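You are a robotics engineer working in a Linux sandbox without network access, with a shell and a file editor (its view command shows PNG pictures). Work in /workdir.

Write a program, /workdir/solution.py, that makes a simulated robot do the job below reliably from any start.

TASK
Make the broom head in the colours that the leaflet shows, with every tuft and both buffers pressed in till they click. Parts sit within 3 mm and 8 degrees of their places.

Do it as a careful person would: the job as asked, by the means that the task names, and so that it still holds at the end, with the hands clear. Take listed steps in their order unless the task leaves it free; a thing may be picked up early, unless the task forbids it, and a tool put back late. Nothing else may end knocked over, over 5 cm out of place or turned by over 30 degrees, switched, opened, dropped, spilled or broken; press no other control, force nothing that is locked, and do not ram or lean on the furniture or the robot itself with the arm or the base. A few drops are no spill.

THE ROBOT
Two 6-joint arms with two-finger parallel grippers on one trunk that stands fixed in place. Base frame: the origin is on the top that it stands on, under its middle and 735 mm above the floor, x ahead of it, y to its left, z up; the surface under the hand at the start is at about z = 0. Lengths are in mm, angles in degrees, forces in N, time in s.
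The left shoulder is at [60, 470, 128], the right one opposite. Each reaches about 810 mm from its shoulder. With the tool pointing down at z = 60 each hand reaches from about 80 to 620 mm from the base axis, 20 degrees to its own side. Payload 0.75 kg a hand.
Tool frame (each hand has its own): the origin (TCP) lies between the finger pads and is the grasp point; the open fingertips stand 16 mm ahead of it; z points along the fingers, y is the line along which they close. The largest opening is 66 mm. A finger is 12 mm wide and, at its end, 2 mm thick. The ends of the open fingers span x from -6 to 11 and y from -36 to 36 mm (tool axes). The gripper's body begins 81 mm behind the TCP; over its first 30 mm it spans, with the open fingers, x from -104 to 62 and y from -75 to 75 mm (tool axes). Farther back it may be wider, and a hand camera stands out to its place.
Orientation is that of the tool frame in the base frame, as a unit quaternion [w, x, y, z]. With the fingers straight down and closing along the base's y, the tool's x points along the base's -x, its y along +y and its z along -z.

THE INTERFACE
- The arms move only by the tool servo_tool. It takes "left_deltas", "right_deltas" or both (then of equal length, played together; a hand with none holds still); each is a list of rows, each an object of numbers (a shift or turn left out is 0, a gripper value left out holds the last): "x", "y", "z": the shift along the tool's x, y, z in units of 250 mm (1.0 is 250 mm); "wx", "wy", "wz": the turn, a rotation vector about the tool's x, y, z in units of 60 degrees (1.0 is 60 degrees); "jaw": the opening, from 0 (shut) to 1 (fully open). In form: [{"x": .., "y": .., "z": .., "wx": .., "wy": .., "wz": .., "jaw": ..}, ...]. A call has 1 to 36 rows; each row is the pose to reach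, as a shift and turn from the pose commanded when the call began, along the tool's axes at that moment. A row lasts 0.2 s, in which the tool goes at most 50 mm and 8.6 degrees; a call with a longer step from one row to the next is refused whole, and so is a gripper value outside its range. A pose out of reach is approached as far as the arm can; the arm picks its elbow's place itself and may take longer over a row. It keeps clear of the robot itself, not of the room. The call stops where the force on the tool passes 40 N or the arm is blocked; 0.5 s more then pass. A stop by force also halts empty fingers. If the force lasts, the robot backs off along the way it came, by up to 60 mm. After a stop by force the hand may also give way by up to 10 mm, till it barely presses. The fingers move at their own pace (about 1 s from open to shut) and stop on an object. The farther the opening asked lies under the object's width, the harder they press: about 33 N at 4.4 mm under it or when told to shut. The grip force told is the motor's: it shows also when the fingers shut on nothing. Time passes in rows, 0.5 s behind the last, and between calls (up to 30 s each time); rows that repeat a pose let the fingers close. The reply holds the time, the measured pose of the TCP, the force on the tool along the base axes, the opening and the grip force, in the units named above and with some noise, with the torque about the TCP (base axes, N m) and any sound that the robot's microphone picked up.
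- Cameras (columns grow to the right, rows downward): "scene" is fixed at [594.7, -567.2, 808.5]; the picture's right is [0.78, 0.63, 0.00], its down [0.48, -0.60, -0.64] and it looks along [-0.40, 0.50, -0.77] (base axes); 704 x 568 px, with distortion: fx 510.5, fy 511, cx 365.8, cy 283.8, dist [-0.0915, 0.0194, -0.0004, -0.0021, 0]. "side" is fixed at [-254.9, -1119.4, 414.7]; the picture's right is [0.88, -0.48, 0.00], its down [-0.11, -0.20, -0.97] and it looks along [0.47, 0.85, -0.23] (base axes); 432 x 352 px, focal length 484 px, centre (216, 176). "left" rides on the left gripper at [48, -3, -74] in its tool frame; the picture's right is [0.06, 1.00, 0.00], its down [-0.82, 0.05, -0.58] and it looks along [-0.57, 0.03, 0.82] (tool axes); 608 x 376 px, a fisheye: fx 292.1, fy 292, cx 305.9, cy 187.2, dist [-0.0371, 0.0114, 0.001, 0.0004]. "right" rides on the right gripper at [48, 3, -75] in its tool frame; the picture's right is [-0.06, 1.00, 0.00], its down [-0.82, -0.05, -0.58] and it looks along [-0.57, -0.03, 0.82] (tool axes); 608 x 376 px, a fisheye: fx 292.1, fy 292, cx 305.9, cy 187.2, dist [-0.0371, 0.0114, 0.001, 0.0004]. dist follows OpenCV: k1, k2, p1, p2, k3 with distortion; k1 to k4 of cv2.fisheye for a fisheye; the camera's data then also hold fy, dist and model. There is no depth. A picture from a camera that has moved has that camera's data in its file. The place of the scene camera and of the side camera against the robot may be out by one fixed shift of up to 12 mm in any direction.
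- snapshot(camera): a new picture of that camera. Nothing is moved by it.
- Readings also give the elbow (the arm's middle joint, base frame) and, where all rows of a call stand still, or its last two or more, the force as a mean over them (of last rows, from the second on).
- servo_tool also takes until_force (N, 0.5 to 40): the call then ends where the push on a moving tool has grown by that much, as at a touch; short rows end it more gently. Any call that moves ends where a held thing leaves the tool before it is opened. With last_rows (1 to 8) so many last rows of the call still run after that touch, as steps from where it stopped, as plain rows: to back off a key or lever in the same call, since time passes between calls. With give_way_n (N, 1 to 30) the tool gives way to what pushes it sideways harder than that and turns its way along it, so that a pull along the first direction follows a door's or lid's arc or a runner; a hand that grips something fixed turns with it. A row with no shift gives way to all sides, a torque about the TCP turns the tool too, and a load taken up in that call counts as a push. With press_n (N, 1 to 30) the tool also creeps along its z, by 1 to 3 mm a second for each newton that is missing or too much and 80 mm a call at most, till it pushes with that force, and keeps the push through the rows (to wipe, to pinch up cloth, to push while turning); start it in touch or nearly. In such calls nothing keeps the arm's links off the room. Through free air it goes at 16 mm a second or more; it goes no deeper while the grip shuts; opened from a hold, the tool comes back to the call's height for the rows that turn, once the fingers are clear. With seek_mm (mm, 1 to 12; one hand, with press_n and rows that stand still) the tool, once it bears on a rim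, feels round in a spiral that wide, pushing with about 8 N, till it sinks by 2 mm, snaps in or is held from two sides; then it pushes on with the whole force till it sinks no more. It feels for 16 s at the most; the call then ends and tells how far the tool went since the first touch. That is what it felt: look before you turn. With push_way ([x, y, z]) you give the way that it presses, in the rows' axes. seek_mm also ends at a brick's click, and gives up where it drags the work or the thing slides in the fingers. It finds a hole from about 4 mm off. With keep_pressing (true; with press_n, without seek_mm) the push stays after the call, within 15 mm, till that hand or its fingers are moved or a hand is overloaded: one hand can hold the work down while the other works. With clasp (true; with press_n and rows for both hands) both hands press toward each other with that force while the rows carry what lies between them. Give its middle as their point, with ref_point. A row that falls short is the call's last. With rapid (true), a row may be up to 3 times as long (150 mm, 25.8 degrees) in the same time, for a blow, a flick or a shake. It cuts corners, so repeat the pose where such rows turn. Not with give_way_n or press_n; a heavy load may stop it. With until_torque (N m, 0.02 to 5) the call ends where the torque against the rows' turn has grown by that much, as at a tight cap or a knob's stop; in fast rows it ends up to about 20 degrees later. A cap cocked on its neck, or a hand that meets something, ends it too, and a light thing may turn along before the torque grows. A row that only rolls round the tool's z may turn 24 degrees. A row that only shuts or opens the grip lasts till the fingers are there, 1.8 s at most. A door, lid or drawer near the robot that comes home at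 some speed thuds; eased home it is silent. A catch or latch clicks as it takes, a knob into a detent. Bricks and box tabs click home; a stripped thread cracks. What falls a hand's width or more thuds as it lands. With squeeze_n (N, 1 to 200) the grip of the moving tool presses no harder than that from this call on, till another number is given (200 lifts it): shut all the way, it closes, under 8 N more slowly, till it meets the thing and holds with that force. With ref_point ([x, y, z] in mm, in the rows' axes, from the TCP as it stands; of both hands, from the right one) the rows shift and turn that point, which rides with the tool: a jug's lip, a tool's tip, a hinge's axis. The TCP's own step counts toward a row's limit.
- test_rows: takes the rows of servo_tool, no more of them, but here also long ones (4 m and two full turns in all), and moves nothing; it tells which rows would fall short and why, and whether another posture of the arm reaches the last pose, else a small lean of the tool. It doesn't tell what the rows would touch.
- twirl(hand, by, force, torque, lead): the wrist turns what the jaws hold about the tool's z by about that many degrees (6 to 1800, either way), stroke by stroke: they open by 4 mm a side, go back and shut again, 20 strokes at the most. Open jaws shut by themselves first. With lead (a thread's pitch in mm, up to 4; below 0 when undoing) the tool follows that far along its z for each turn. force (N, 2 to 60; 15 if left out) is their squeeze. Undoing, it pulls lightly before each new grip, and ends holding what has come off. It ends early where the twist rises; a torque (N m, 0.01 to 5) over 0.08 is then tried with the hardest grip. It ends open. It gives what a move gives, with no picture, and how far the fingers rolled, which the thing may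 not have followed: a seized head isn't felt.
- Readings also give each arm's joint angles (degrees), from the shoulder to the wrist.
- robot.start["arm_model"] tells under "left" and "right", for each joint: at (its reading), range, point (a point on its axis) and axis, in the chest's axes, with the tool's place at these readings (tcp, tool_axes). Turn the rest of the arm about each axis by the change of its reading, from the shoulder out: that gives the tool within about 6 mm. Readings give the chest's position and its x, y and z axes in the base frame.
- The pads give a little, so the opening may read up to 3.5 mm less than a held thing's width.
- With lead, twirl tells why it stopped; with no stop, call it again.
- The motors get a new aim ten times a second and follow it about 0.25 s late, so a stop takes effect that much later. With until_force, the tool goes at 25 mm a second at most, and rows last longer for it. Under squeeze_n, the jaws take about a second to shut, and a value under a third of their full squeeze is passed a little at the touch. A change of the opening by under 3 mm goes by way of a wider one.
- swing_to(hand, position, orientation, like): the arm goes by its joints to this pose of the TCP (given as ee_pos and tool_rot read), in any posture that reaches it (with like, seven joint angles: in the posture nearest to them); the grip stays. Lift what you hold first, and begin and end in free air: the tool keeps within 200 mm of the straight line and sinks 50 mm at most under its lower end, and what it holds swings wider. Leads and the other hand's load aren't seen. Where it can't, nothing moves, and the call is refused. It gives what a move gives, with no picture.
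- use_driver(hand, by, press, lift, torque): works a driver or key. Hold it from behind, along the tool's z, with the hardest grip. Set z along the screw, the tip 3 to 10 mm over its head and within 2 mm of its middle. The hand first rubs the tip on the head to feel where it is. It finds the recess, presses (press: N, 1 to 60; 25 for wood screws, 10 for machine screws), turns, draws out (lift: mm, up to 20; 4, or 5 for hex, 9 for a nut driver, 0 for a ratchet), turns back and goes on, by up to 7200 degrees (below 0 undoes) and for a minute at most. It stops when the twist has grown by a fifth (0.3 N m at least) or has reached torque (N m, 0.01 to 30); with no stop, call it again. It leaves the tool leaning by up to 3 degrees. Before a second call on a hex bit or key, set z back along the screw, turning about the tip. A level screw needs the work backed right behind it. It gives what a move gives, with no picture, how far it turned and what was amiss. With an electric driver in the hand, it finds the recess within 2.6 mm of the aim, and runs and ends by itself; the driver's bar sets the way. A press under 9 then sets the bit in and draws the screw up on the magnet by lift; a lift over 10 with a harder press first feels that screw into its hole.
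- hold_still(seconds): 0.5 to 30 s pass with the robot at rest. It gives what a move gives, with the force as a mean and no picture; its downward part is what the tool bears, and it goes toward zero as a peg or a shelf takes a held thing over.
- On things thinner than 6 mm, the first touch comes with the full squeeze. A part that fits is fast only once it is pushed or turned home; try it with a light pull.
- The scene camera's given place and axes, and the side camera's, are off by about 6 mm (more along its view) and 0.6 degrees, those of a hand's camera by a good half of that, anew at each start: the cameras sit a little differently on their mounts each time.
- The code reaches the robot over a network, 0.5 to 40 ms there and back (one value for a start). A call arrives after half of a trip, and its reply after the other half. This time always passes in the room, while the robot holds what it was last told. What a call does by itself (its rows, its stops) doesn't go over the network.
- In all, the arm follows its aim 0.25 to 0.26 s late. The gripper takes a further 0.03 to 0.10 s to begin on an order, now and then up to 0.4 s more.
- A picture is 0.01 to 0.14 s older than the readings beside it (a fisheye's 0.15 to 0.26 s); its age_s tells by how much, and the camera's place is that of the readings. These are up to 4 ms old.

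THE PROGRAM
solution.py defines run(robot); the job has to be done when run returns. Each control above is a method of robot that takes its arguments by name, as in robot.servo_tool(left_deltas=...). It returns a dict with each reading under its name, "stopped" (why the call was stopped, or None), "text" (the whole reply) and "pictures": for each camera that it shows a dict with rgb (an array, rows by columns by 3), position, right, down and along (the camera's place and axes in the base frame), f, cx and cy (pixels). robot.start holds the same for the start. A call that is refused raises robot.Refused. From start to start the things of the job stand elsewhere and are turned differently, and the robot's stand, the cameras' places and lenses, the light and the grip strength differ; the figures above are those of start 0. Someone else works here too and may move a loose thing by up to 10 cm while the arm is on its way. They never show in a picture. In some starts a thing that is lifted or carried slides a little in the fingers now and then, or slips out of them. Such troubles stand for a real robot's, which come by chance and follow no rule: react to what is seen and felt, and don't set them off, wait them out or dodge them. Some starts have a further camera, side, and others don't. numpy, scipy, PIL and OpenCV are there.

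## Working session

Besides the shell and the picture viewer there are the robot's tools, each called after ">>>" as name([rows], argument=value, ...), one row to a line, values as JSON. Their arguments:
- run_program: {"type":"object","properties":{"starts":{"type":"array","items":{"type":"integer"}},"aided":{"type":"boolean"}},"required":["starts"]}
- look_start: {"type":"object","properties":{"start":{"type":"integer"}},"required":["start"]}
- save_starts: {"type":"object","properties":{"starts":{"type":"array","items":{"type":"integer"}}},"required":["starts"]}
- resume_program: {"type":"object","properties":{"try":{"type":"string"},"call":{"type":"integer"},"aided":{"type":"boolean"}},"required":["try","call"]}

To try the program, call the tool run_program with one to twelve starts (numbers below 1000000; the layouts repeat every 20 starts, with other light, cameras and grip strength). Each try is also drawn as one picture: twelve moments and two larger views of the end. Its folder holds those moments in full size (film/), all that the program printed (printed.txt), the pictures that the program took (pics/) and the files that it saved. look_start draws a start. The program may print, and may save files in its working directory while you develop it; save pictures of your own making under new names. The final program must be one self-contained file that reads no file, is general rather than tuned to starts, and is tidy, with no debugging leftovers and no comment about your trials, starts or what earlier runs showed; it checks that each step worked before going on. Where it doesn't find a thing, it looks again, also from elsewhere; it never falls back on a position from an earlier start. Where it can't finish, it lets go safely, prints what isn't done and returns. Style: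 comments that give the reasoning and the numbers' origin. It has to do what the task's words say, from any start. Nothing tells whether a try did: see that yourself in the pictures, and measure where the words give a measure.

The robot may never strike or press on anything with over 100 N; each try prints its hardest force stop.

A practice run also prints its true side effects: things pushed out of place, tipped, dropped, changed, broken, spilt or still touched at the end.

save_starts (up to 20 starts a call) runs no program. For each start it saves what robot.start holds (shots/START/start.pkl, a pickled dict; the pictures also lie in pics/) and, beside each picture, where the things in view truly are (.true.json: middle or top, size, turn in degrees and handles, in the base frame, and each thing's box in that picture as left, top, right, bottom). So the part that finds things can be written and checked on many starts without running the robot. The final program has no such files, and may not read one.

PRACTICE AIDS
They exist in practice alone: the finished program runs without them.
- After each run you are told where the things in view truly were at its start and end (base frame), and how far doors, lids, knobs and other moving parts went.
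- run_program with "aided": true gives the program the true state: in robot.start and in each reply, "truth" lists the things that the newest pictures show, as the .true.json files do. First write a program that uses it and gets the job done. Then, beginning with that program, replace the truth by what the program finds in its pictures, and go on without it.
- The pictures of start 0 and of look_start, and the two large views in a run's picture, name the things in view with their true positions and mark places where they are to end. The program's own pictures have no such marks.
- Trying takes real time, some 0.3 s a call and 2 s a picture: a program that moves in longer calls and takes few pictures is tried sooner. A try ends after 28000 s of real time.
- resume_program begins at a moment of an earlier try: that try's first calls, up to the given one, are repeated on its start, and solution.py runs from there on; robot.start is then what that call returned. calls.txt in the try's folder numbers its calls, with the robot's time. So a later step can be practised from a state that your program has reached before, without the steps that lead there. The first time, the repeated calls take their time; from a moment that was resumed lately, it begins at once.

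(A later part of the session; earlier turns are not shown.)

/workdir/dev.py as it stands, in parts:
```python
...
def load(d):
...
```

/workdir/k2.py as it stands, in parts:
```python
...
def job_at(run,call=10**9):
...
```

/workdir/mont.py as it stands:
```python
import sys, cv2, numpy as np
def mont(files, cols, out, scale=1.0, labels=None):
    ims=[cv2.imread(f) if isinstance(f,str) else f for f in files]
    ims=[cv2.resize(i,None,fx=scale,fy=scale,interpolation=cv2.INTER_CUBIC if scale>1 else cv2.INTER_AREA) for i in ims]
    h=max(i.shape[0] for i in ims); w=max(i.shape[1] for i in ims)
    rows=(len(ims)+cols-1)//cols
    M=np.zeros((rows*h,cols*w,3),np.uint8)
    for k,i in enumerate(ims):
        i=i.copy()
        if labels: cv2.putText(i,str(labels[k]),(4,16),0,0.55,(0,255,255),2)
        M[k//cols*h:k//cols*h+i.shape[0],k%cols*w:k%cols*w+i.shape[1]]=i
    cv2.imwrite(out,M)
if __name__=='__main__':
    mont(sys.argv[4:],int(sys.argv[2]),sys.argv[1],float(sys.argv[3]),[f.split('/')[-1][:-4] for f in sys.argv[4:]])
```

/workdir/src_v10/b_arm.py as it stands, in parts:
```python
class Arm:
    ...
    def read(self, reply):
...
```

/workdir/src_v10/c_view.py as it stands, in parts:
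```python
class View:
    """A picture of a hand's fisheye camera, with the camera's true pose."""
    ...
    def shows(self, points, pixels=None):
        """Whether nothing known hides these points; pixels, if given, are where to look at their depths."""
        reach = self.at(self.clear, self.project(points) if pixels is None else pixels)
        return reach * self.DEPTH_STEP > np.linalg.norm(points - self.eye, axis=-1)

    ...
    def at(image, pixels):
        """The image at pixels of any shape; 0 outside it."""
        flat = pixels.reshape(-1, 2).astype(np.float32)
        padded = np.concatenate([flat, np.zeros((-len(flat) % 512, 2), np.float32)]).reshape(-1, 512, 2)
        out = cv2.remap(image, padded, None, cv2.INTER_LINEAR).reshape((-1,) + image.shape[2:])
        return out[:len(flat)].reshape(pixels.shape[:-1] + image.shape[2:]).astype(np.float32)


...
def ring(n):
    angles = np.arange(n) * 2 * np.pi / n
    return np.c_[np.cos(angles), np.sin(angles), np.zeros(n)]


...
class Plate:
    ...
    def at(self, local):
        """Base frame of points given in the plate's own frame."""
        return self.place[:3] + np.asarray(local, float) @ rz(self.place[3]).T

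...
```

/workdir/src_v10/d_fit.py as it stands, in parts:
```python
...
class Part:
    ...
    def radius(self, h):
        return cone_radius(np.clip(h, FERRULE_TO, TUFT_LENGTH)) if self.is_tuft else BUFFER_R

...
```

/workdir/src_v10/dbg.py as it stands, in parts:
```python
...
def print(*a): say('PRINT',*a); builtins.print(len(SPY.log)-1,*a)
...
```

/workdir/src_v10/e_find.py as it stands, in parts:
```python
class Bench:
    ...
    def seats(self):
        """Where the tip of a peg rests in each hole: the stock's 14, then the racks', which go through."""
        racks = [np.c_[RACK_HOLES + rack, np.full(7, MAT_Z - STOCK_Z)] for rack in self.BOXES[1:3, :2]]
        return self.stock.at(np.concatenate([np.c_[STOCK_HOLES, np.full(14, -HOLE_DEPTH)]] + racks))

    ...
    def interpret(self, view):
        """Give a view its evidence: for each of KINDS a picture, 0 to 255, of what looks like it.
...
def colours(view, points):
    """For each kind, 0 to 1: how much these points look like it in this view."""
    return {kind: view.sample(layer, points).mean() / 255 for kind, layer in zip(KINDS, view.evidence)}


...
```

```bash
cd /workdir && cat src/b_arm.py | sed -n 1,140p; ls runs | tail -8; ls runs/035_start117 | head; cat runs/035_start117/printed.txt; sed -n 735,760p runs/035_start117/calls.txt | cut -c1-220
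```

```text
class Arm:
    """One arm: its kinematics, what its readings are off by, and moves that allow for its friction.

    Joint angles here are the six of a plain elbow arm with a ball wrist. A pose is a true one,
    that is, corrected by self.error, unless it is called read or commanded.
    """

    WRIST_TO_TOOL = np.array([[0, 0, 1.0], [0, 1, 0], [-1, 0, 0]])
    # A joint comes to rest this many degrees short of its command, whichever way it last went.
    FRICTION = np.array([0.28, 0.65, 0.5, 0.15, 0.15, 0.35])
    STIFFNESS = np.array([400, 230, 340, 60, 100, 30.0])        # N m per radian of lag, from force and lag
    # The ranges of robot.start["arm_model"] less a margin; elbow and wrist also keep 20 degrees from straight.
    MID_RANGE, HALF_RANGE = np.array([0, -80, 89, 0, 70.5, 0]), np.array([150, 66, 69, 160, 50.5, 165])

    def __init__(self, robot, name):
        self.robot, self.name = robot, name
        self.side = 1 if name == "left" else -1
        model = robot.start["arm_model"][name]
        points = np.array(model["point"])
        self.shoulder = robot.start["chest position"] + points[1] @ np.array(robot.start["chest axes"])
        self.links = np.linalg.norm(np.diff([points[1], points[3], points[5], model["tcp"]], axis=0), axis=1)
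        # Six joint zeros, the camera's shift and turn on its mount, two joints' flex, the shoulder's shift.
        self.error = np.zeros(17)
        self.board_colour = np.float32([150, 135, 105])     # as this arm's camera last saw it
        self.clicks = 0         # parts heard to snap in, less those heard to pop out again
        self.shut = False       # whether the fingers were last told to shut
        self.read(robot.start)
        self.command = self.read_pose

    def read(self, reply):
        w, x, y, z = reply[self.name + "_tool_rot"]
        self.read_pose = np.array(reply[self.name + "_ee_pos"]), Rotation.from_quat([x, y, z, w]).as_matrix()
        self.q = self.ik(*self.read_pose)
        self.gap = reply[self.name + "_finger_gap"]
        self.force = np.array(reply[self.name + "_contact_force"])
        heard = str(reply.get("heard"))
        self.clicks += ("snap" in heard) - ("pop" in heard)

    def chain(self, q):
        """Elbow, wrist, TCP and the tool's axes at these joint angles."""
        upper = rz(q[0]) @ ry(q[1])
        fore = upper @ ry(q[2])
        hand = fore @ rx(q[3]) @ ry(q[4]) @ rx(q[5])
        elbow = self.shoulder + upper[:, 0] * self.links[0]
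        wrist = elbow + fore[:, 0] * self.links[1]
        return elbow, wrist, wrist + hand[:, 0] * self.links[2], hand @ self.WRIST_TO_TOOL

    def fk(self, q):
        return self.chain(q)[2:]

    def ik(self, p, axes):
        """Elbow-up joint angles for a pose; beyond reach, those of the stretched arm."""
        a, b, c = self.links
        w = p - axes[:, 2] * c - self.shoulder
        r, d = math.hypot(w[0], w[1]), np.linalg.norm(w)
        upper = math.atan2(w[2], r) + math.acos(min(1.0, (d * d + a * a - b * b) / (2 * d * a)))
        fore = math.atan2(w[2] - a * math.sin(upper), r - a * math.cos(upper))
        m = (rz(heading(w)) @ ry(-math.degrees(fore))).T @ axes @ self.WRIST_TO_TOOL.T
        wrist = math.atan2(m[1, 0], -m[2, 0]), math.acos(np.clip(m[0, 0], -1, 1)), math.atan2(m[0, 1], m[0, 2])
        return np.r_[heading(w), np.degrees([-upper, upper - fore, *wrist])]

    def offsets(self, q, error):
        """True joint angles less read ones: fixed zeros, and flex that grows with the lever of the load."""
        lever = math.cos(math.radians(q[1])), math.cos(math.radians(q[1] + q[2] + q[4]))
        return error[:6] + [0, error[12] * lever[0], 0, 0, error[13] * lever[1], 0]

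    def true_pose(self, q, error):
        p, axes = self.fk(q + self.offsets(q, error))
        return p + error[14:], axes

    @property
    def pose(self):
        return self.true_pose(self.q, self.error)

    def where(self, point):
        """The place of a point that rides with the tool."""
        p, axes = self.pose
        return p + axes @ point

    def levers(self, q, point):
        """How far such a point goes for a degree of each joint, as columns."""
        places = [p + axes @ point for p, axes in map(self.fk, q + 0.01 * np.eye(7, 6))]
        return (np.array(places[:6]) - places[6]).T / 0.01

    @staticmethod
    def sag(q):
        """Command less angle in the middle of each joint's friction: the arm's weight draws it down."""
        return np.array([0, -0.4 - 1.2 * math.cos(math.radians(q[1])), -0.65, 0, 0, 0])

    def aim(self, p, axes):
        """The joint readings at which the tool truly has this pose."""
        q = self.ik(p - self.error[14:], axes)
        return q - self.offsets(q, self.error)

    def strain(self, p, axes):
        """0 with all joints in mid-range, 1 or more with one some degrees from its limit or from straight."""
        return np.abs((self.aim(p, axes) - self.MID_RANGE) / self.HALF_RANGE).max()

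    def within_reach(self, p, axes):
        """This pose, drawn toward the shoulder as far as the elbow needs to stay bent."""
        inward = unit((self.shoulder - p) * [1, 1, 0])
        for _ in range(60):
            if self.aim(p, axes)[2] >= self.MID_RANGE[2] - self.HALF_RANGE[2]:
                break
            p = p + 3 * inward
        return p, axes

    def call(self, control, **arguments):
        try:
            reply = control(**arguments)
        except self.robot.Refused as refusal:
            raise Trouble(f"the {self.name} arm's move was refused ({refusal})") from None
        self.read(reply)
        if reply["stopped"]:
            # The command is now where the arm was at the stop; since then it has sagged. See swing().
            self.command = self.fk(self.q + self.sag(self.q))
            raise Trouble(f"the {self.name} arm was {reply['stopped']}")

    def servo(self, poses, jaw=None):
        """Play commanded poses as rows, in as many calls as they need; jaw is the opening in mm."""
        poses, self.shut = self.in_small_steps(poses), self.shut if jaw is None else jaw == 0
        while poses:
            p0, axes0 = self.command
            rows = []
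            for p, axes in poses[:36]:
                spin = rotvec(axes0.T @ axes)
                if rows and np.linalg.norm(spin) > 160:     # a rotation vector wraps round at 180
                    break
                row = dict(zip(("x", "y", "z", "wx", "wy", "wz"), np.r_[axes0.T @ (p - p0) / 250, spin / 60].tolist()))
                if jaw is not None:
                    row["jaw"] = jaw / 66
                rows.append(row)
            self.call(self.robot.servo_tool, **{self.name + "_deltas": rows})
            self.command, poses = poses[len(rows) - 1], poses[len(rows):]

    def move(self, *waypoints, jaw=None, step=35.0):
        """Go in straight lines through true poses (p, axes), by about step mm a row."""
        path, q0, p0 = [], self.q, self.pose[0]
        for p, axes in waypoints:
            q1 = self.aim(p, axes)
035_start108
035_start111
035_start114
035_start116
035_start117
035_start131
035_start99
037_start117
calls.txt
film
film.png
pics
printed.txt
solution.py
Trying again: the buffer part is no longer where it was
Trying again: no buffer part is found that can be brought to a seat
Trying again: no buffer part is found that can be brought to a seat
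Trying again: the left arm was stopped in row 7 (left hand): the force on the tool passed its limit at 40 N (the readings are from after the stop); the commanded pose is now the measured one
Trying again: no buffer part is found that can be brought to a seat
Trying again: no buffer part is found that can be brought to a seat
Trying again: no buffer part is found that can be brought to a seat
Trying again: no buffer part is found that can be brought to a seat
Trying again: no buffer part is found that can be brought to a seat
Stopped: no buffer part is found that can be brought to a seat
Not done: 1 buffer part(s) are not set.
735 967.9 s servo_tool
736 970.8 s servo_tool
737 971.8 s hold_still
738 971.8 s snapshot
739 974.1 s servo_tool
740 975.1 s servo_tool
741 976.0 s servo_tool
742 976.9 s servo_tool
743 977.8 s servo_tool
744 978.7 s servo_tool
745 979.6 s servo_tool
746 980.6 s servo_tool
747 981.6 s servo_tool
748 982.5 s servo_tool
749 983.4 s servo_tool
750 984.3 s servo_tool
751 985.2 s servo_tool
752 986.5 s servo_tool
753 988.1 s servo_tool
754 989.7 s servo_tool
755 990.7 s hold_still
756 990.7 s snapshot
757 992.3 s servo_tool
758 993.3 s hold_still
759 993.3 s snapshot
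760 994.9 s servo_tool
```

```bash
cd /workdir && grep -l -i "pop" runs/0[23]*/*.txt 2>/dev/null | head -20; for d in runs/036* runs/037* runs/038*; do echo == $d; cat $d/printed.txt | cut -c1-400 | head -40; done 2>/dev/null
```

```text
runs/023_start37/say.txt
== runs/036*
== runs/037_start117
start {'stopped': None, 'time_s': 985.2, 'left_ee_pos': [212.5, 136.8, 41.4], 'left_tool_rot': [0.025, 0.702, 0.71, -0.05], 'left_contact_force': [-0.1, -0.5, 0.9], 'left_moment': [-0.02, 0.0, -0.01], 'left_finger_gap': 33.1, 'left_grasp_force': 26.7}
now [('crea', [550, -443, 10], 86), ('crea', [269, -45, 96], 23), ('crea', [327, -165, 31], 101), ('crea', [297, -330, 21], 86), ('crea', [288, -17, 85], 16), ('crea', [690, -2788, -725], 86), ('gold', [231, -117, 116], 16), ('gold', [662, -198, 10], 86), ('gold', [220, -170, 104], 17), ('gold', [325, 23, 67], 18), ('dark', [398, -3, 30], 89), ('dark', [249, -171, 130], 16), ('dark', [211, -140, 1
hold {'stopped': None, 'time_s': 986.8, 'left_ee_pos': [212.5, 136.8, 41.4], 'left_tool_rot': [0.025, 0.702, 0.71, -0.05], 'left_contact_force': [-1.4, 0.1, 0.8], 'left_moment': [0.01, -0.01, 0.02], 'left_finger_gap': 33.1, 'left_grasp_force': 27.1}
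open {'stopped': None, 'time_s': 988.1, 'left_ee_pos': [212.3, 137.2, 41.4], 'left_tool_rot': [0.024, 0.702, 0.71, -0.05], 'left_contact_force': [-0.8, 1.3, 0.3], 'left_moment': [-0.04, -0.01, 0.04], 'left_finger_gap': 40.1, 'left_grasp_force': 0.1}
opened [('crea', [550, -444, 10], 86), ('crea', [272, -50, 95], 22), ('crea', [327, -166, 31], 101), ('crea', [299, -332, 21], 86), ('crea', [292, -21, 84], 16), ('crea', [690, -2788, -725], 86), ('gold', [234, -122, 115], 16), ('gold', [662, -198, 10], 86), ('gold', [223, -175, 102], 16), ('gold', [328, 18, 66], 17), ('dark', [401, -8, 31], 88), ('dark', [252, -176, 129], 16), ('dark', [214, -145
rise {'stopped': None, 'time_s': 989.6, 'left_ee_pos': [214.4, 134.6, 134.5], 'left_tool_rot': [0.015, 0.706, 0.707, -0.048], 'left_contact_force': [0.4, -0.3, -1.7], 'left_moment': [-0.07, 0.03, -0.01], 'left_finger_gap': 40.1, 'left_grasp_force': 0.0}
risen [('crea', [550, -445, 10], 86), ('crea', [275, -54, 94], 22), ('crea', [328, -168, 31], 101), ('crea', [300, -334, 21], 86), ('crea', [294, -24, 84], 15), ('crea', [690, -2788, -725], 86), ('gold', [238, -126, 114], 15), ('gold', [662, -198, 10], 86), ('gold', [227, -179, 101], 16), ('gold', [329, 16, 66], 18), ('dark', [404, -9, 31], 88), ('dark', [256, -179, 128], 15), ('dark', [218, -149,
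== runs/038*
```

```bash
cd /workdir && cat k2.py; cat src/dbg.py | head -120; grep -n "def colours" -A16 src/*.py; grep -n "class Trouble" -B1 -A4 src/*.py; grep -n "def views_of" -A12 src/*.py
```

```text
from dev import *
import time
def job_at(run,call=10**9):
    L,K=pickle.load(open(f'/workdir/runs/{run}/log.pkl','rb'))
    S=[k for i,t,k in K if t in('state','stock') and i<=call][-1]
    class R: start=L[0][2]
    j=Job(R)
    for a,e in zip(j.arms,S['err']): a.error=e
    j.calibration.stock=Plate(STOCK_HOLES,S['plates'][0]); j.bench=Bench(j.calibration.stock,j.arms); j.bench.sheet=S['sheet']; j.planner=Planner(j.bench,j.arms)
    j.seats=[Part(*p) for p in S['seats']]; j.placed=[j.seats[i] for i in S['placed']]; j.loose=[Part(*p) for p in S['loose']]
    return j
if __name__=='__main__':
    j=job_at('018_start4'); p=[p for p in j.loose if not p.upright][0]; print(p.foot,p.axis,j.bench.stock.place, j.bench.stock.local(p.foot))
    arm=j.arms[1]
    for g in Grasp.all_for('cream')[4:]:
        place=p;held=g.held
        frame = rz(heading(place.axis)) @ ry(math.degrees(math.acos(min(1, place.axis[2]))))
        upright = shortest_turn(DOWN @ held.axis, UP) @ DOWN
        for roll in range(0,360,15):
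            axes = frame @ rz(roll) @ upright; q=place.foot-axes@held.foot
            if axes[2,2]<-.3 and abs(axes[2,1])<.1: print(g.lean,roll,q,arm.aim(q,axes).round(),round(arm.strain(q,axes),2),round(arm.strain(np.r_[q[:2],OVER],axes),2),j.planner.crowding(q,axes,38.6,j.others(p)), j.planner.best_pose(arm,held,p,j.others(p))[0])


import pickle, time, traceback, builtins
class Spy:
    """dev only: records calls"""
    def __init__(s,robot): s._r=robot; s.start=robot.start; s.Refused=robot.Refused; s.log=[('start',{},s.cp(robot.start))]; s.truth=robot.start.get('truth'); s.t=0
    def cp(s,r):
        d={k:v for k,v in r.items() if k!='pictures'}; d['pictures']={c:{a:b for a,b in p.items() if a!='rgb'} for c,p in r.get('pictures',{}).items()}; return d
    def __getattr__(s,n):
        f=getattr(s._r,n)
        def g(**k):
            r=f(**k); s.log.append((n,k,s.cp(r))); s.truth=r.get('truth',s.truth); s.t=r.get('time_s',s.t)
            extra={a:b for a,b in r.items() if not a.startswith(('left','right','chest')) and a not in('text','pictures','truth','time_s','taken','head pan, tilt','stops so far') and b}
            if extra: say('   reply',n,extra)
            return r
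        return g
SPY=None; _F=None; KEEP=[]; JOB=None
def fmt(x):
    if isinstance(x,np.ndarray): return np.round(x,2 if np.abs(x).max(initial=0)<=1 else 1).tolist()
    if isinstance(x,(float,np.floating)): return round(float(x),2)
    if isinstance(x,Part): return '%s%s%s'%(x.kind,fmt(x.foot),'' if x.axis[2]==1 else fmt(x.axis))
    if isinstance(x,Arm): return x.name
    return x
def say(*a):
    global _F
    if _F is None: _F=open('say.txt','w')
    builtins.print('%d %.0fs'%(len(SPY.log)-1,SPY.t),*map(fmt,a),file=_F,flush=True)
def print(*a): say('PRINT',*a); builtins.print(len(SPY.log)-1,*a)
def keep(tag,**k): KEEP.append((len(SPY.log)-1,tag,k))
def T3(p): return (p.kind,p.foot.copy(),p.axis.copy())
def wrap(owner,name,before=None,after=None):
    f=owner[name] if isinstance(owner,dict) else getattr(owner,name)
    def g(*a,**k):
        if before: before(*a,**k)
        r=f(*a,**k)
        if after: after(r,*a,**k)
        return r
    if isinstance(owner,dict): owner[name]=g
    else: setattr(owner,name,g)
def state(j): return dict(err=[a.error for a in j.arms],plates=[p.place.copy() for p in j.calibration.plates],sheet=j.bench.sheet,seats=[T3(p) for p in j.seats],placed=[j.seats.index(p) for p in j.placed],loose=[T3(p) for p in j.loose],busy=j.busy and j.busy.name,held=j.held and T3(j.held),board=[a.board_colour for a in j.arms])
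def restore(j,S):
    for a,e,b in zip(j.arms,S['err'],S['board']): a.error=e; a.board_colour=b
    j.calibration.stock=Plate(STOCK_HOLES,S['plates'][0]); j.bench=Bench(j.calibration.stock,j.arms); j.bench.sheet=S['sheet']; j.planner=Planner(j.bench,j.arms)
    j.seats=[Part(*p) for p in S['seats']]; j.placed=[j.seats[i] for i in S['placed']]; j.loose=[Part(*p) for p in S['loose']]
    j.busy={a.name:a for a in j.arms}.get(S['busy']); j.held=S['held'] and Part(*S['held'])
    for a in j.arms: a.swing(*a.pose)
def near_truth(p):
    c=p.at(p.length/2); T=[t for t in SPY.truth or [] if p.kind in t['name']]
    if not T: return ''
    t=min(T,key=lambda t:math.dist(c,t['centre'])); return 'truth-%s tilt %s'%(fmt(np.array(t['centre'])-c),t['tilt'])
G=globals(); PICK=[0]; PRE=[None]; TRY=[0]; GOAL=[None]; CFG=dict(inject=None,resume=None); RNG=np.random.default_rng(1)
wrap(Job,'take_stock',after=lambda r,j,l:(say('STOCK',j.missing(),*[p for p in j.loose if not p.upright]),keep('stock',**state(j))))
wrap(Job,'moves',before=lambda j,k:keep('state',**state(j)))
wrap(Job,'step',before=lambda j,m:say('PICK',m.arm,m.part,'L',(str(m.grasp.lean) if m.grasp else 'SHOVE')+('' if m.place else 'M%.0f'%m.cost),'q',m.arm.aim(*m.pose).round()))
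wrap(Job,'pick',before=lambda j,m:m.place or say('  makeshift',m.cost,m.grasp.held,'open',m.grasp.opening,m.grasp.width,m.pose[0],m.pose[1][:,2],m.pose[1][:,1]),after=lambda r,j,m:say('  gap',m.arm.gap,j.held))
wrap(Job,'shove',before=lambda j,m:say('  shove',m.cost,m.pose[0],m.pose[1][:,2],m.pose[1][:,1]))
wrap(Job,'lay',before=lambda j,a,p,ax,d=0:say(' PUT',p,'lay%d'%d))
wrap(Job,'put',before=lambda j,a,p:(say(' PUT',p,'seat' if p in j.seats else 'rack'),TRY.__setitem__(0,0)))
wrap(Job,'poke',before=lambda j,a,p,s,ax:say('POKE',a,s))
QS=[]
wrap(G,'fit_upright',after=lambda r,*a:QS.append(r)); wrap(G,'fit_free',after=lambda r,*a:QS.append(r))
_insp=Job.inspect
def _inspect(j,a,p,ax):
    QS.clear()
    try: _insp(j,a,p,ax)
    finally: say('  look',max(QS,default=0.),p,near_truth(p),np.array(QS)); keep('look',part=T3(p),q=max(QS,default=0))
Job.inspect=_inspect
wrap(Job,'look_over',after=lambda r,j:(say('OVER',len(j.placed)),keep('over',**state(j))))
_travel=Job.travel
def _chaos(j,a,p,ax,jaw=None):
    if j.held and CFG.get('drops') and math.dist(a.pose[0][:2],p[:2])>60 and RNG.random()<CFG['rate']:
        CFG['drops']-=1; d=p-a.pose[0]; d[2]=0; q=p-unit(d)*min(np.linalg.norm(d)*.8,RNG.uniform(30,170)); _travel(j,a,q,ax); a.move(a.within_reach(q+unit(d)*50,ax),jaw=50,step=25); a.grip(50); a.grip(0); say('PRINT dev drop',q)
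        raise Trouble('dropped')
    _travel(j,a,p,ax,jaw)
Job.travel=_chaos
wrap(G,'fit_held',before=lambda v,p,s:PRE.__setitem__(0,T3(p)),after=lambda r,v,p,s:(say('  held',r,p.into(*v.tool),'gap',v.gap,'q',v.q.round(),near_truth(p)),keep('held',part=T3(p),prior=PRE[0],q=r)))
wrap(Job,'drift',after=lambda r,*a:say('  drift',r))
_over=Job.bring_over
def _bring(j,a,place):
    ax,goal=_over(j,a,place); TRY[0]+=1
    if CFG['inject'] and TRY[0]==1 and place in j.seats:
        d=rz(RNG.uniform(0,360))[:,0]*RNG.choice(CFG['inject'][not place.is_tuft]); say('  inject',np.linalg.norm(d),d); goal=goal+d
    return ax,goal
Job.bring_over=_bring
_lower=Arm.lower
def _low(a,pt,goal,free=0.0):
    n=len(SPY.log); GOAL[0]=goal; T=[a.where(pt)-goal]; sv=a.servo
    def servo(*x): sv(*x); T.append(a.where(pt)-goal)
    a.servo=servo
    try: r=_lower(a,pt,goal,free)
    finally: del a.servo
    T=np.array(T); cross=T[np.abs(T[:,2]-free).argmin()]
    say('  lower',r,'n',len(T)-1,'start',T[0],'cross',cross,'end',T[-1],'F',a.force); keep('lower',T=T,free=free,arm=a.name,n0=n-1); return r
Arm.lower=_low
wrap(Arm,'push',after=lambda r,a,pt,f:say('    push',float(f),'at',a.where(pt)-GOAL[0],'F',a.force))
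wrap(Job,'__init__',after=lambda r,j,robot:G.__setitem__('JOB',j))
_know=Job.get_to_know_the_bench
def _get(j):
    global RNG
    RNG=np.random.default_rng(int(abs(sum(SPY.start['left_ee_pos']))*10))
    if not SPY.start['time_s']: return _know(j)
    for name,call in CFG['resume']:
        L,K=pickle.load(open(f'/workdir/runs/{name}/log.pkl','rb'))
        if math.dist(L[call][2]['left_ee_pos']+L[call][2]['right_ee_pos'],SPY.start['left_ee_pos']+SPY.start['right_ee_pos'])<2: break
    say('resume',name,call)
    restore(j,[k for i,t,k in K if t in('state','dropped') and i<=call+1][-1])
Job.get_to_know_the_bench=_get
_moves=Job.moves
def _mv(j,k):
    CFG.setdefault('kind0',k)
    if CFG.get('one_kind') and k!=CFG['kind0']: raise SystemError('kind done')
    if CFG.get('shoves'):
        for p in j.loose:
            m=j.planner.shove(p,j.others(p),j.arms) if abs(j.bench.stock.local(p.middle)[0])<110 and abs(j.bench.stock.local(p.middle)[1])<200 else None
            if m: CFG['shoves']-=1; return iter([m])
    return _moves(j,k)
Job.moves=_mv
_run=run
def run(robot):
    global SPY
src/e_find.py:173:def colours(view, points):
src/e_find.py-174-    """For each kind, 0 to 1: how much these points look like it in this view."""
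src/e_find.py-175-    return {kind: view.sample(layer, points).mean() / 255 for kind, layer in zip(KINDS, view.evidence)}
src/e_find.py-176-
src/e_find.py-177-
src/e_find.py-178-def views_of(views, part, most=7):
src/e_find.py-179-    """The nearest views that show most of the part."""
src/e_find.py-180-    points = part.at(np.linspace(0, part.length, 5))
src/e_find.py-181-    shown = [view for view in views if view.shows(points).mean() > 0.55]
src/e_find.py-182-    return sorted(shown, key=lambda view: np.linalg.norm(view.eye - points[2]))[:most]
src/e_find.py-183-
src/e_find.py-184-
src/e_find.py-185-def without(view, parts):
src/e_find.py-186-    """A copy of the view that is blind behind these parts and on their outlines, which must prove no other part."""
src/e_find.py-187-    reach = view.clear.copy()
src/e_find.py-188-    for part in parts:
src/e_find.py-189-        side = unit(np.cross(part.axis, [1, 0.1, 0.01]))
src/a_head.py-37-
src/a_head.py:38:class Trouble(Exception):
src/a_head.py-39-    """A step did not work."""
src/a_head.py-40-
src/a_head.py-41-
src/a_head.py-42-def unit(v):
src/e_find.py:178:def views_of(views, part, most=7):
src/e_find.py-179-    """The nearest views that show most of the part."""
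src/e_find.py-180-    points = part.at(np.linspace(0, part.length, 5))
src/e_find.py-181-    shown = [view for view in views if view.shows(points).mean() > 0.55]
src/e_find.py-182-    return sorted(shown, key=lambda view: np.linalg.norm(view.eye - points[2]))[:most]
src/e_find.py-183-
src/e_find.py-184-
src/e_find.py-185-def without(view, parts):
src/e_find.py-186-    """A copy of the view that is blind behind these parts and on their outlines, which must prove no other part."""
src/e_find.py-187-    reach = view.clear.copy()
src/e_find.py-188-    for part in parts:
src/e_find.py-189-        side = unit(np.cross(part.axis, [1, 0.1, 0.01]))
src/e_find.py-190-        spokes = ring(12)[:, :2] @ [side, np.cross(side, part.axis)]
```

```bash
cd /workdir && cat dev.py; cat m16.py | head -40; grep -c . runs/0{29,30}_start*/say.txt | head -30; grep -n "STOCK" runs/029_start64/say.txt | cut -c1-120; grep -n "STOCK" runs/029_start71/say.txt | cut -c1-120; grep -n "def fit_upright" -A22 src/*.py; nproc
```

```text
import glob,pickle,cv2,numpy as np,json
np.set_printoptions(suppress=True,linewidth=170,precision=2)
for f in sorted(glob.glob('/workdir/src/[a-z]_*.py')): exec(compile(open(f).read(),f,'exec'))
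from mont import mont
def load(d):
    o=pickle.load(open(f'/workdir/runs/{d}/log.pkl','rb'))
    if isinstance(o,list): return [('snapshot' if r['tag']=='snap' else r['tag'],{},r) for r in o],[]
    import os
    files=iter(sorted((f for f in os.listdir(f'/workdir/runs/{d}/pics') if f.endswith('png') and not f.startswith('000')),key=lambda f:int(f.split('_')[0])))
    for n,k,r in o[0][1:]:
        for c,p in r.get('pictures',{}).items():
            if 'rgb' not in p:
                f=next(files); assert c in f; p['rgb']=cv2.imread(f'/workdir/runs/{d}/pics/{f}')[...,::-1].copy()
    return o
def views(L,err=None):
    class R: start=L[0][2]
    arms={h:Arm(R,h) for h in('left','right')}; V={}
    if err is not None: arms['left'].error,arms['right'].error=[np.r_[e,np.zeros(17-len(e))] for e in err]
    for i,(n,k,r) in enumerate(L):
        if 'left_ee_pos' in r:
            for a in arms.values(): a.read(r)
        for h in arms:
            if h in r.get('pictures',{}) and i>0: V[i]=View(arms[h],r['pictures'][h])
    return arms,V
def bgr(a): return np.clip(a,0,255).astype(np.uint8)[...,::-1].copy()
def truth(s):
    T={}
    for c in ('scene','left','right','side'):
        for t in json.load(open(f'/workdir/shots/{s%20}/pics/000_{c}.true.json'))['things']: T[(t['name'],tuple(t['centre']))]=t
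    return list(T.values())
def scene(s):
    L,K=load(s); C=pickle.load(open(f'/tmp/cal_{s}.pkl','rb')); arms,V=views(L,C['err'])
    T={}
    for n,k,r in L:
        for t in r.get('truth',[]): T[(t['name'],tuple(t['centre']))]=t
    return arms,list(V.values()),Plate(STOCK_HOLES,C['plates'][0]),[Plate(RACK_HOLES,p) for p in C['plates'][1:]],list(T.values())
from m13 import *
# search eval on the take_stock moments of job runs; arg run[:call,call]
def job_scenes(run,calls=None,most=3):
    L,K,arms,V,B=setup(run); ga=gauge_from(L,B,K); ks=[k for k in K if k[1]=='stock'][1:]; n=0; seen=set()
    for i,t,S in ks:
        if calls and i not in calls: continue
        key=len(S['placed'])
        if not calls and key in seen: continue
        seen.add(key)
        ids=[j for j in V if j<=i][-14:]
        for arm,col in zip(arms.values(),S['board']): arm.board_colour=col
        views=[B.interpret(V[j]) for j in ids]; seats=[Part(*p) for p in S['seats']]; placed=[seats[j] for j in S['placed']]
        T=[dict(t,c=np.array(t['centre'])-ga(np.array(t['centre']))) for t in truth_at(L,ids[0],i+1) if 'tuft' in t['name'] or 'buffer' in t['name']]
        before=[k for j,t,k in K if t in('state',) and j<ids[0]][-1]
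        allT=truth_at(L,0,i+1)
        known=placed+[p for p in (Part(*p) for p in S['loose']) if any(math.dist(p.foot,q[1])<4 for q in before['loose']) and p.upright]
        T=[t for t in T if not any(math.dist(p.middle,t['c'])<8 for p in known)]
        wanted={k:sum(s.kind==k for s in seats)-sum(p.kind==k for p in known) for k in KINDS}
        yield f'{run}:{i}',views,B,known,wanted,T
if __name__=='__main__':
    for a in sys.argv[1:]:
        run,_,c=a.partition(':')
        for sc in job_scenes(run,[int(x) for x in c.split(',')] if c else None): report(*sc)
runs/029_start63/say.txt:295
runs/029_start64/say.txt:260
runs/029_start65/say.txt:216
runs/029_start66/say.txt:252
runs/029_start67/say.txt:200
runs/029_start68/say.txt:295
runs/029_start69/say.txt:269
runs/029_start70/say.txt:215
runs/029_start71/say.txt:162
runs/029_start72/say.txt:264
runs/029_start73/say.txt:244
runs/029_start74/say.txt:282
runs/030_start51/say.txt:245
runs/030_start53/say.txt:236
runs/030_start56/say.txt:396
runs/030_start57/say.txt:261
runs/030_start60/say.txt:296
runs/030_start62/say.txt:265
runs/030_start63/say.txt:270
runs/030_start64/say.txt:249
runs/030_start68/say.txt:389
runs/030_start69/say.txt:256
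runs/030_start71/say.txt:312
runs/030_start74/say.txt:313
1:123 163s STOCK {'cream': 0, 'golden': 0, 'dark': 0, 'buffer': 0}
10:181 255s STOCK {'cream': 0, 'golden': 0, 'dark': 0, 'buffer': 0} cream[259.5, 41.8, 31.3][1.0, 0.07, 0.07]
41:298 417s STOCK {'cream': 0, 'golden': 0, 'dark': 0, 'buffer': 0} cream[261.0, 41.4, 27.7][0.96, 0.1, 0.26]
110:557 736s STOCK {'cream': 1, 'golden': 0, 'dark': 0, 'buffer': 0}
111:600 804s STOCK {'cream': 1, 'golden': 0, 'dark': 0, 'buffer': 0}
113:644 874s STOCK {'cream': 1, 'golden': 0, 'dark': 0, 'buffer': 0}
114:687 947s STOCK {'cream': 1, 'golden': 0, 'dark': 0, 'buffer': 0}
116:731 1026s STOCK {'cream': 1, 'golden': 0, 'dark': 0, 'buffer': 0}
117:774 1098s STOCK {'cream': 0, 'golden': 0, 'dark': 0, 'buffer': 0} cream[241.8, -33.7, 108.6][-0.13, -0.99, 0.09]
121:825 1190s STOCK {'cream': 1, 'golden': 0, 'dark': 0, 'buffer': 0}
122:868 1257s STOCK {'cream': 0, 'golden': 0, 'dark': 0, 'buffer': 0} cream[265.6, -134.6, 121.8][-0.99, 0.09, -0.1]
130:953 1391s STOCK {'cream': 0, 'golden': 0, 'dark': 0, 'buffer': 0}
142:1029 1490s STOCK {'cream': 1, 'golden': 0, 'dark': 0, 'buffer': 0}
143:1072 1550s STOCK {'cream': 0, 'golden': 0, 'dark': 0, 'buffer': 0}
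152:1130 1638s STOCK {'cream': 0, 'golden': 0, 'dark': 0, 'buffer': 0}
202:1307 1835s STOCK {'cream': 0, 'golden': 0, 'dark': 0, 'buffer': 0} dark[446.2, 206.9, 22.0][0.95, -0.28, -0.12] crea
207:1363 1928s STOCK {'cream': 0, 'golden': 0, 'dark': 0, 'buffer': 0} dark[445.9, 207.0, 22.1][0.95, -0.28, -0.13] crea
1:123 167s STOCK {'cream': 0, 'golden': 0, 'dark': 0, 'buffer': 0} cream[347.3, -440.7, 6.2][0.03, -0.99, 0.11]
9:182 279s STOCK {'cream': 0, 'golden': 0, 'dark': 0, 'buffer': 0} cream[347.3, -440.7, 6.2][0.03, -0.99, 0.11] cream[30
17:242 378s STOCK {'cream': 0, 'golden': 0, 'dark': 0, 'buffer': 0} cream[347.3, -440.7, 6.2][0.03, -0.99, 0.11] cream[3
47:357 537s STOCK {'cream': 1, 'golden': 0, 'dark': 0, 'buffer': 0} cream[347.3, -440.7, 6.2][0.03, -0.99, 0.11] cream[3
48:400 606s STOCK {'cream': 0, 'golden': 0, 'dark': 0, 'buffer': 0} cream[348.2, -440.5, 6.2][0.01, -0.99, 0.12] cream[3
64:491 763s STOCK {'cream': 0, 'golden': 0, 'dark': 0, 'buffer': 0} cream[347.7, -439.9, 7.0][0.02, -1.0, 0.07] cream[34
70:552 858s STOCK {'cream': 0, 'golden': 0, 'dark': 0, 'buffer': 0} cream[348.5, -440.4, 6.1][0.01, -0.99, 0.12] cream[3
75:607 959s STOCK {'cream': 0, 'golden': 0, 'dark': 0, 'buffer': 0} cream[347.7, -439.8, 6.9][0.02, -1.0, 0.07] cream[34
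87:687 1061s STOCK {'cream': 1, 'golden': 0, 'dark': 1, 'buffer': 0} cream[347.3, -440.1, 7.2][0.03, -1.0, 0.07] cream[3
88:730 1142s STOCK {'cream': 0, 'golden': 0, 'dark': 0, 'buffer': 0} cream[347.3, -440.1, 7.2][0.03, -1.0, 0.07] cream[3
92:780 1235s STOCK {'cream': 1, 'golden': 0, 'dark': 0, 'buffer': 0} cream[347.3, -440.1, 7.2][0.03, -1.0, 0.07] cream[3
93:823 1307s STOCK {'cream': 0, 'golden': 0, 'dark': 0, 'buffer': 0} cream[347.4, -439.8, 6.9][0.02, -1.0, 0.07] cream[3
98:881 1420s STOCK {'cream': 1, 'golden': 0, 'dark': 0, 'buffer': 0} cream[347.4, -439.8, 6.9][0.02, -1.0, 0.07] cream[3
99:924 1490s STOCK {'cream': 0, 'golden': 0, 'dark': 0, 'buffer': 0} cream[347.7, -440.2, 6.4][0.02, -0.99, 0.1] cream[3
114:1017 1707s STOCK {'cream': 1, 'golden': 0, 'dark': 1, 'buffer': 0} cream[345.1, 409.1, 6.6][1.0, -0.03, 0.08] cream[
115:1060 1778s STOCK {'cream': 1, 'golden': 0, 'dark': 0, 'buffer': 0} cream[345.3, 408.9, 6.0][0.99, -0.05, 0.13] cream
154:1207 2017s STOCK {'cream': 2, 'golden': 0, 'dark': 0, 'buffer': 0} cream[345.3, 408.9, 6.0][0.99, -0.05, 0.13] golde
155:1250 2079s STOCK {'cream': 1, 'golden': 0, 'dark': 0, 'buffer': 0} cream[345.7, 409.4, 6.2][0.99, -0.06, 0.12] golde
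src/d_fit.py:159:def fit_upright(views, part, reach=6.0):
src/d_fit.py-160-    """Slide an upright part to where it matches best, and give that match."""
src/d_fit.py-161-    feet = part.foot + square(reach, 1.5)
src/d_fit.py-162-    foot = feet[match(views, part.kind, feet, UP, 1.4).argmax()]
src/d_fit.py-163-    xy = climb(lambda v: match(views, part.kind, np.c_[v, np.full(len(v), foot[2])], UP, 0.8), foot[:2], [0.6] * 2, 3)
src/d_fit.py-164-    part.foot, part.axis = np.r_[xy, foot[2]], UP
src/d_fit.py-165-    return match(views, part.kind, part.foot, UP, 0.8)[0]
src/d_fit.py-166-
src/d_fit.py-167-
src/d_fit.py-168-def bend(part, across, v):
src/d_fit.py-169-    """Poses near the part's: rows of v move its two ends along two ways across it, and all of it lengthwise."""
src/d_fit.py-170-    low, high = (16, HEAD_TO) if part.is_tuft else (-24, BUFFER_HEIGHT)
src/d_fit.py-171-    top = part.at(high) + v[:, :2] @ across
src/d_fit.py-172-    axes = top - part.at(low) - v[:, 2:4] @ across
src/d_fit.py-173-    axes /= np.linalg.norm(axes, axis=1, keepdims=True)
src/d_fit.py-174-    return top - (high - v[:, 4:]) * axes, axes
src/d_fit.py-175-
src/d_fit.py-176-
src/d_fit.py-177-def fit_free(views, part, bench):
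src/d_fit.py-178-    """Move and turn a part that lies or leans to where it matches best and is borne, and give that match."""
src/d_fit.py-179-    side = unit(np.cross(part.axis, [0.01, 0, 1]))
src/d_fit.py-180-    across = np.array([side, np.cross(side, part.axis)])
src/d_fit.py-181-
2
```

```bash
cd /workdir && cat > m20.py <<'E'
from dev import *
import sys,os
from k2 import job_at
for run in sys.argv[1:]:
    L,K=pickle.load(open(f'runs/{run}/log.pkl','rb'))
    files=iter(sorted((f for f in os.listdir(f'runs/{run}/pics') if f.endswith('png') and not f.startswith('000')),key=lambda f:int(f.split('_')[0])))
    P={i:(c,next(files)) for i,(n,k,r) in enumerate(L) if i for c in r.get('pictures',{})}
    j=job_at(run); arms={a.name:a for a in j.arms}; out=[]; last=-1; n=0
    for i,t,S in [k for k in K if k[1]=='stock'][1:]:
        if not S['placed'] or len(S['placed'])==last and n>=2: continue
        n=n+1 if len(S['placed'])==last else 1
        last=len(S['placed'])
        for a,col in zip(j.arms,S['board']): a.board_colour=col
        V=[]
        for m in [m for m in P if m<=i][-14:][:3]:
            c,f=P[m]; a=arms[c]; a.read([r for _,_,r in L[:m+1] if 'left_ee_pos' in r][-1])
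            V.append(j.bench.interpret(View(a,dict(L[m][2]['pictures'][c],rgb=cv2.imread(f'runs/{run}/pics/{f}')[...,::-1].copy()))))
        sc=[]
        for s in [j.seats[x] for x in S['placed']]:
            top=s.at(s.length)+ring(12)*0.7*s.radius(s.length)
            c=[colours(v,top)[s.kind] for v in V if v.shows(top).all()]
            sc.append(np.median(c) if c else np.nan)
        print(run,i,c and V[0].arm.name,' '.join('%.1f'%x for x in sc),flush=True)
E
(timeout 100 python m20.py 029_start64 030_start56 030_start68 030_start74 030_start51 030_start53 030_start57 029_start63 029_start65> /tmp/a.txt 2>&1 &  timeout 100 python m20.py 029_start71 030_start60 030_start62 030_start63 030_start64 030_start69 030_start71 029_start68 029_start74 > /tmp/b.txt 2>&1; wait); cat /tmp/a.txt /tmp/b.txt
```

```text
029_start64 298 left nan 0.7
029_start64 557 left 1.0 0.9 0.9 0.9 0.8
029_start64 600 right 1.0 1.0 1.0 1.0 1.0
030_start56 216 left 0.9
030_start56 305 left nan 1.0
030_start56 407 left 1.0 0.9
030_start56 615 left 1.0 1.0 0.9
030_start68 221 left 0.9
030_start68 264 right 1.0
030_start68 353 left 1.0 0.9
030_start68 476 left 0.9 1.0 1.0
030_start68 571 left 0.9 0.8 0.9
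030_start68 1041 right 1.0 1.0 1.0 1.0 1.0 1.0 1.0 0.9 0.8
030_start74 214 left 0.9
030_start74 305 [] nan
030_start74 1063 right nan 0.9 nan 1.0 nan 1.0 nan nan 0.9 nan 1.0
030_start74 1106 [] 0.9 0.8 0.8 0.4 0.9 0.7 nan 1.0 0.0 1.0 nan
030_start74 1213 left 1.0 1.0 1.0 0.9 1.0 1.0 0.6 1.0 0.6 1.0 0.6 1.0 1.0
030_start74 1256 right 1.0 1.0 1.0 1.0 1.0 1.0 1.0 1.0 1.0 0.9 1.0 0.9 0.9
030_start51 439 right 0.8 0.8 0.8 0.8 0.6 0.7
030_start51 695 [] nan 0.7 0.6 0.6 nan nan nan 1.0 0.0 0.6 1.0 nan
030_start53 549 right 1.0 1.0 1.0 1.0 1.0 1.0 1.0 0.8 1.0 1.0 0.8 1.0
030_start53 607 right nan 1.0 nan 1.0 nan 1.0 1.0 0.7 1.0 nan nan 1.0
030_start53 716 right 1.0 1.0 1.0 1.0 1.0 1.0 1.0 0.9 1.0 1.0 0.8 1.0 0.9
030_start53 784 [] nan 1.0 nan 1.0 nan 1.0 1.0 0.9 1.0 nan nan 1.0 nan
030_start57 651 [] nan 0.6 nan nan nan 0.5 nan 1.0 0.6 nan
030_start57 901 left 1.0 0.9 0.9 0.8 0.8 0.9 0.9 1.0 0.8 0.3 0.6 1.0 0.8 0.6 0.3
029_start63 593 left 1.0 1.0 1.0 0.9 1.0 0.9 0.7 1.0 1.0 0.7
029_start63 803 left 0.9 0.9 nan 0.8 1.0 0.9 nan 1.0 1.0 0.1 nan 1.0
029_start63 892 left 1.0 1.0 1.0 1.0 1.0 1.0 0.7 1.0 1.0 0.7 0.8 1.0
029_start63 1069 right nan 1.0 nan 1.0 nan 1.0 nan nan nan 0.9 1.0 nan nan 1.0
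029_start65 428 right 0.9 1.0 1.0 1.0 1.0 1.0 1.0 1.0
029_start65 730 left 1.0 0.9 1.0 0.8 0.9 0.8 nan 0.1 1.0 1.0 nan 0.2 1.0 1.0
029_start71 357 left 1.0 0.9
029_start71 400 right 1.0 1.0
030_start60 293 right 1.0 1.0
030_start60 424 right nan 1.0 0.9
030_start60 733 right 1.0 1.0 1.0 1.0 1.0 1.0 1.0 1.0 1.0 0.9
030_start60 776 left 1.0 0.9 0.9 0.9 0.9 0.9 0.5 1.0 0.2 0.8
030_start60 925 left nan 0.8 0.6 nan nan 0.6 nan 1.0 nan 0.6 nan 1.0 0.7
030_start60 968 right nan 1.0 1.0 0.9 1.0 1.0 1.0 nan 1.0 0.9 1.0 nan 0.8
030_start62 211 left 1.0
030_start62 334 left 0.8 nan 0.7
030_start62 377 right nan 0.8 1.0
030_start62 545 right 1.0 1.0 1.0 1.0 1.0
030_start63 236 left 1.0 1.0
030_start63 588 [] nan 1.0 nan 1.0 nan 1.0 nan nan nan
030_start63 815 left 1.0 1.0 1.0 0.9 1.0 0.9 0.9 1.0 1.0 0.6 1.0 0.5 0.7
030_start63 873 [] 1.0 0.9 nan 0.8 0.9 0.8 nan 1.0 1.0 0.1 1.0 0.1 nan
030_start64 300 left nan 0.8
030_start64 582 right 1.0 1.0 0.9 1.0 0.9 1.0 0.9
030_start71 430 right nan 0.6 0.7 0.8
030_start71 695 right 0.9 0.9 0.9 0.9 0.9 0.9
029_start68 276 left 0.9 1.0 1.0
029_start68 402 left 1.0 1.0 0.9 0.7 0.9
029_start68 470 left 1.0 1.0 1.0 0.9 1.0
029_start68 1118 left 1.0 1.0 1.0 1.0 1.0 1.0 0.9 0.7 1.0 1.0 0.7 1.0 1.0
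029_start74 209 left 0.9
029_start74 297 left 0.7 0.9
029_start74 353 left 0.9 0.7
029_start74 670 left 0.9 0.7 0.8 0.7 0.8
```

```bash
cd /workdir && grep -n "def look" -A10 src/b_arm.py; grep -n "^class View" -A32 src/c_view.py; ls runs/035_start117/pics | grep png | awk 'NR<8 || (NR>95 && NR<135)' | tr '\n' ' '; cat runs/035_start117/pics/000_left.json; ls shots | tr '\n' ' '
```

```text
237:    def look(self):
238-        """A picture is up to 0.26 s old, so the arm first stands still."""
239-        self.read(self.robot.hold_still(seconds=0.5))
240-        return View(self, self.robot.snapshot(camera=self.name)["pictures"][self.name])
241-
242-
1:class View:
2-    """A picture of a hand's fisheye camera, with the camera's true pose."""
3-
4-    DEPTH_STEP = 3.0        # mm; a byte then reaches across the bench
5-
6-    def __init__(self, arm, picture):
7-        self.arm, self.q, self.gap = arm, arm.q, arm.gap
8-        self.rgb = picture["rgb"]
9-        self.focal = np.array([picture["f"], picture["fy"]])
10-        self.middle = np.array([picture["cx"], picture["cy"]])
11-        self.dist = np.r_[picture["dist"][::-1], 1.0]
12-        p, axes = arm.read_pose
13-        given = np.array([picture["right"], picture["down"], picture["along"]]).T
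14-        self.mount = axes.T @ (picture["position"] - p), axes.T @ Rotation.from_matrix(given).as_matrix()
15-        self.named = []                     # (plate, which of its holes, their pixels)
16-        self.board_colour = self.evidence = None        # see Bench.interpret
17-        self.place(arm.error)
18-
19-    def place(self, error):
20-        self.tool = p, axes = self.arm.true_pose(self.q, error)
21-        self.eye = p + axes @ (self.mount[0] + error[6:9])
22-        self.axes = axes @ turn(error[9:12]) @ self.mount[1]
23-
24-    @cached_property
25-    def clear(self):
26-        """How far each pixel sees, in steps of DEPTH_STEP: 0 on the fingers and outside the lens's circle."""
27-        mask = np.zeros(self.rgb.shape[:2], np.uint8)
28-        cv2.circle(mask, self.middle.astype(int), int(1.04 * self.focal[0]), 255, -1)
29-        tip, root = (16, (-1, 10), (0, 2)), (-62, (-22, 33), (0, 36))       # of a finger: z, then spans in x and y
30-        corners = np.array([(x, y + self.gap / 2, z) for z, xs, ys in (tip, root) for x in xs for y in ys])
31-        share = np.linspace(0, 1, 6)[:, None, None, None]
32-        edges = (share * corners[:, None] + (1 - share) * corners).reshape(-1, 3)
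33-        for side in (1, -1):
000_left.png 000_right.png 000_scene.png 000_side.png 006_left.png 009_left.png 013_left.png 1233_right.png 1236_right.png 1239_right.png 1244_right.png 1247_right.png 124_right.png 1250_right.png 1253_right.png 1256_right.png 1259_right.png 1262_right.png 1265_right.png 1268_right.png 1271_right.png 1274_right.png 1277_right.png 127_right.png 1281_right.png 1284_right.png 1290_left.png 1293_left.png 1296_left.png 1299_left.png 1302_left.png 1305_left.png 1308_left.png 1311_left.png 1314_left.png 1317_left.png 131_right.png 1320_left.png 1323_left.png 1326_left.png 1329_left.png 1335_left.png 1338_left.png 1341_left.png 1344_left.png 1347_left.png {"position": [299.3, 63.2, 300.4], "right": [-0.0505, 0.9985, 0.0214], "down": [0.8245, 0.0296, 0.5651], "along": [0.5636, 0.0461, -0.8248], "f": 292.1, "cx": 305.9, "cy": 187.2, "fy": 292.0, "dist": [-0.0371, 0.0114, 0.001, 0.0004], "model": "fisheye", "age_s": 0.172}0 1 10 11 117 12 13 14 15 16 17 18 19 2 3 4 5 6 7 75 76 77 78 79 8 80 81 82 83 84 85 86 87 88 89 9 90 91 92 93 94 95 96 97 98 
```

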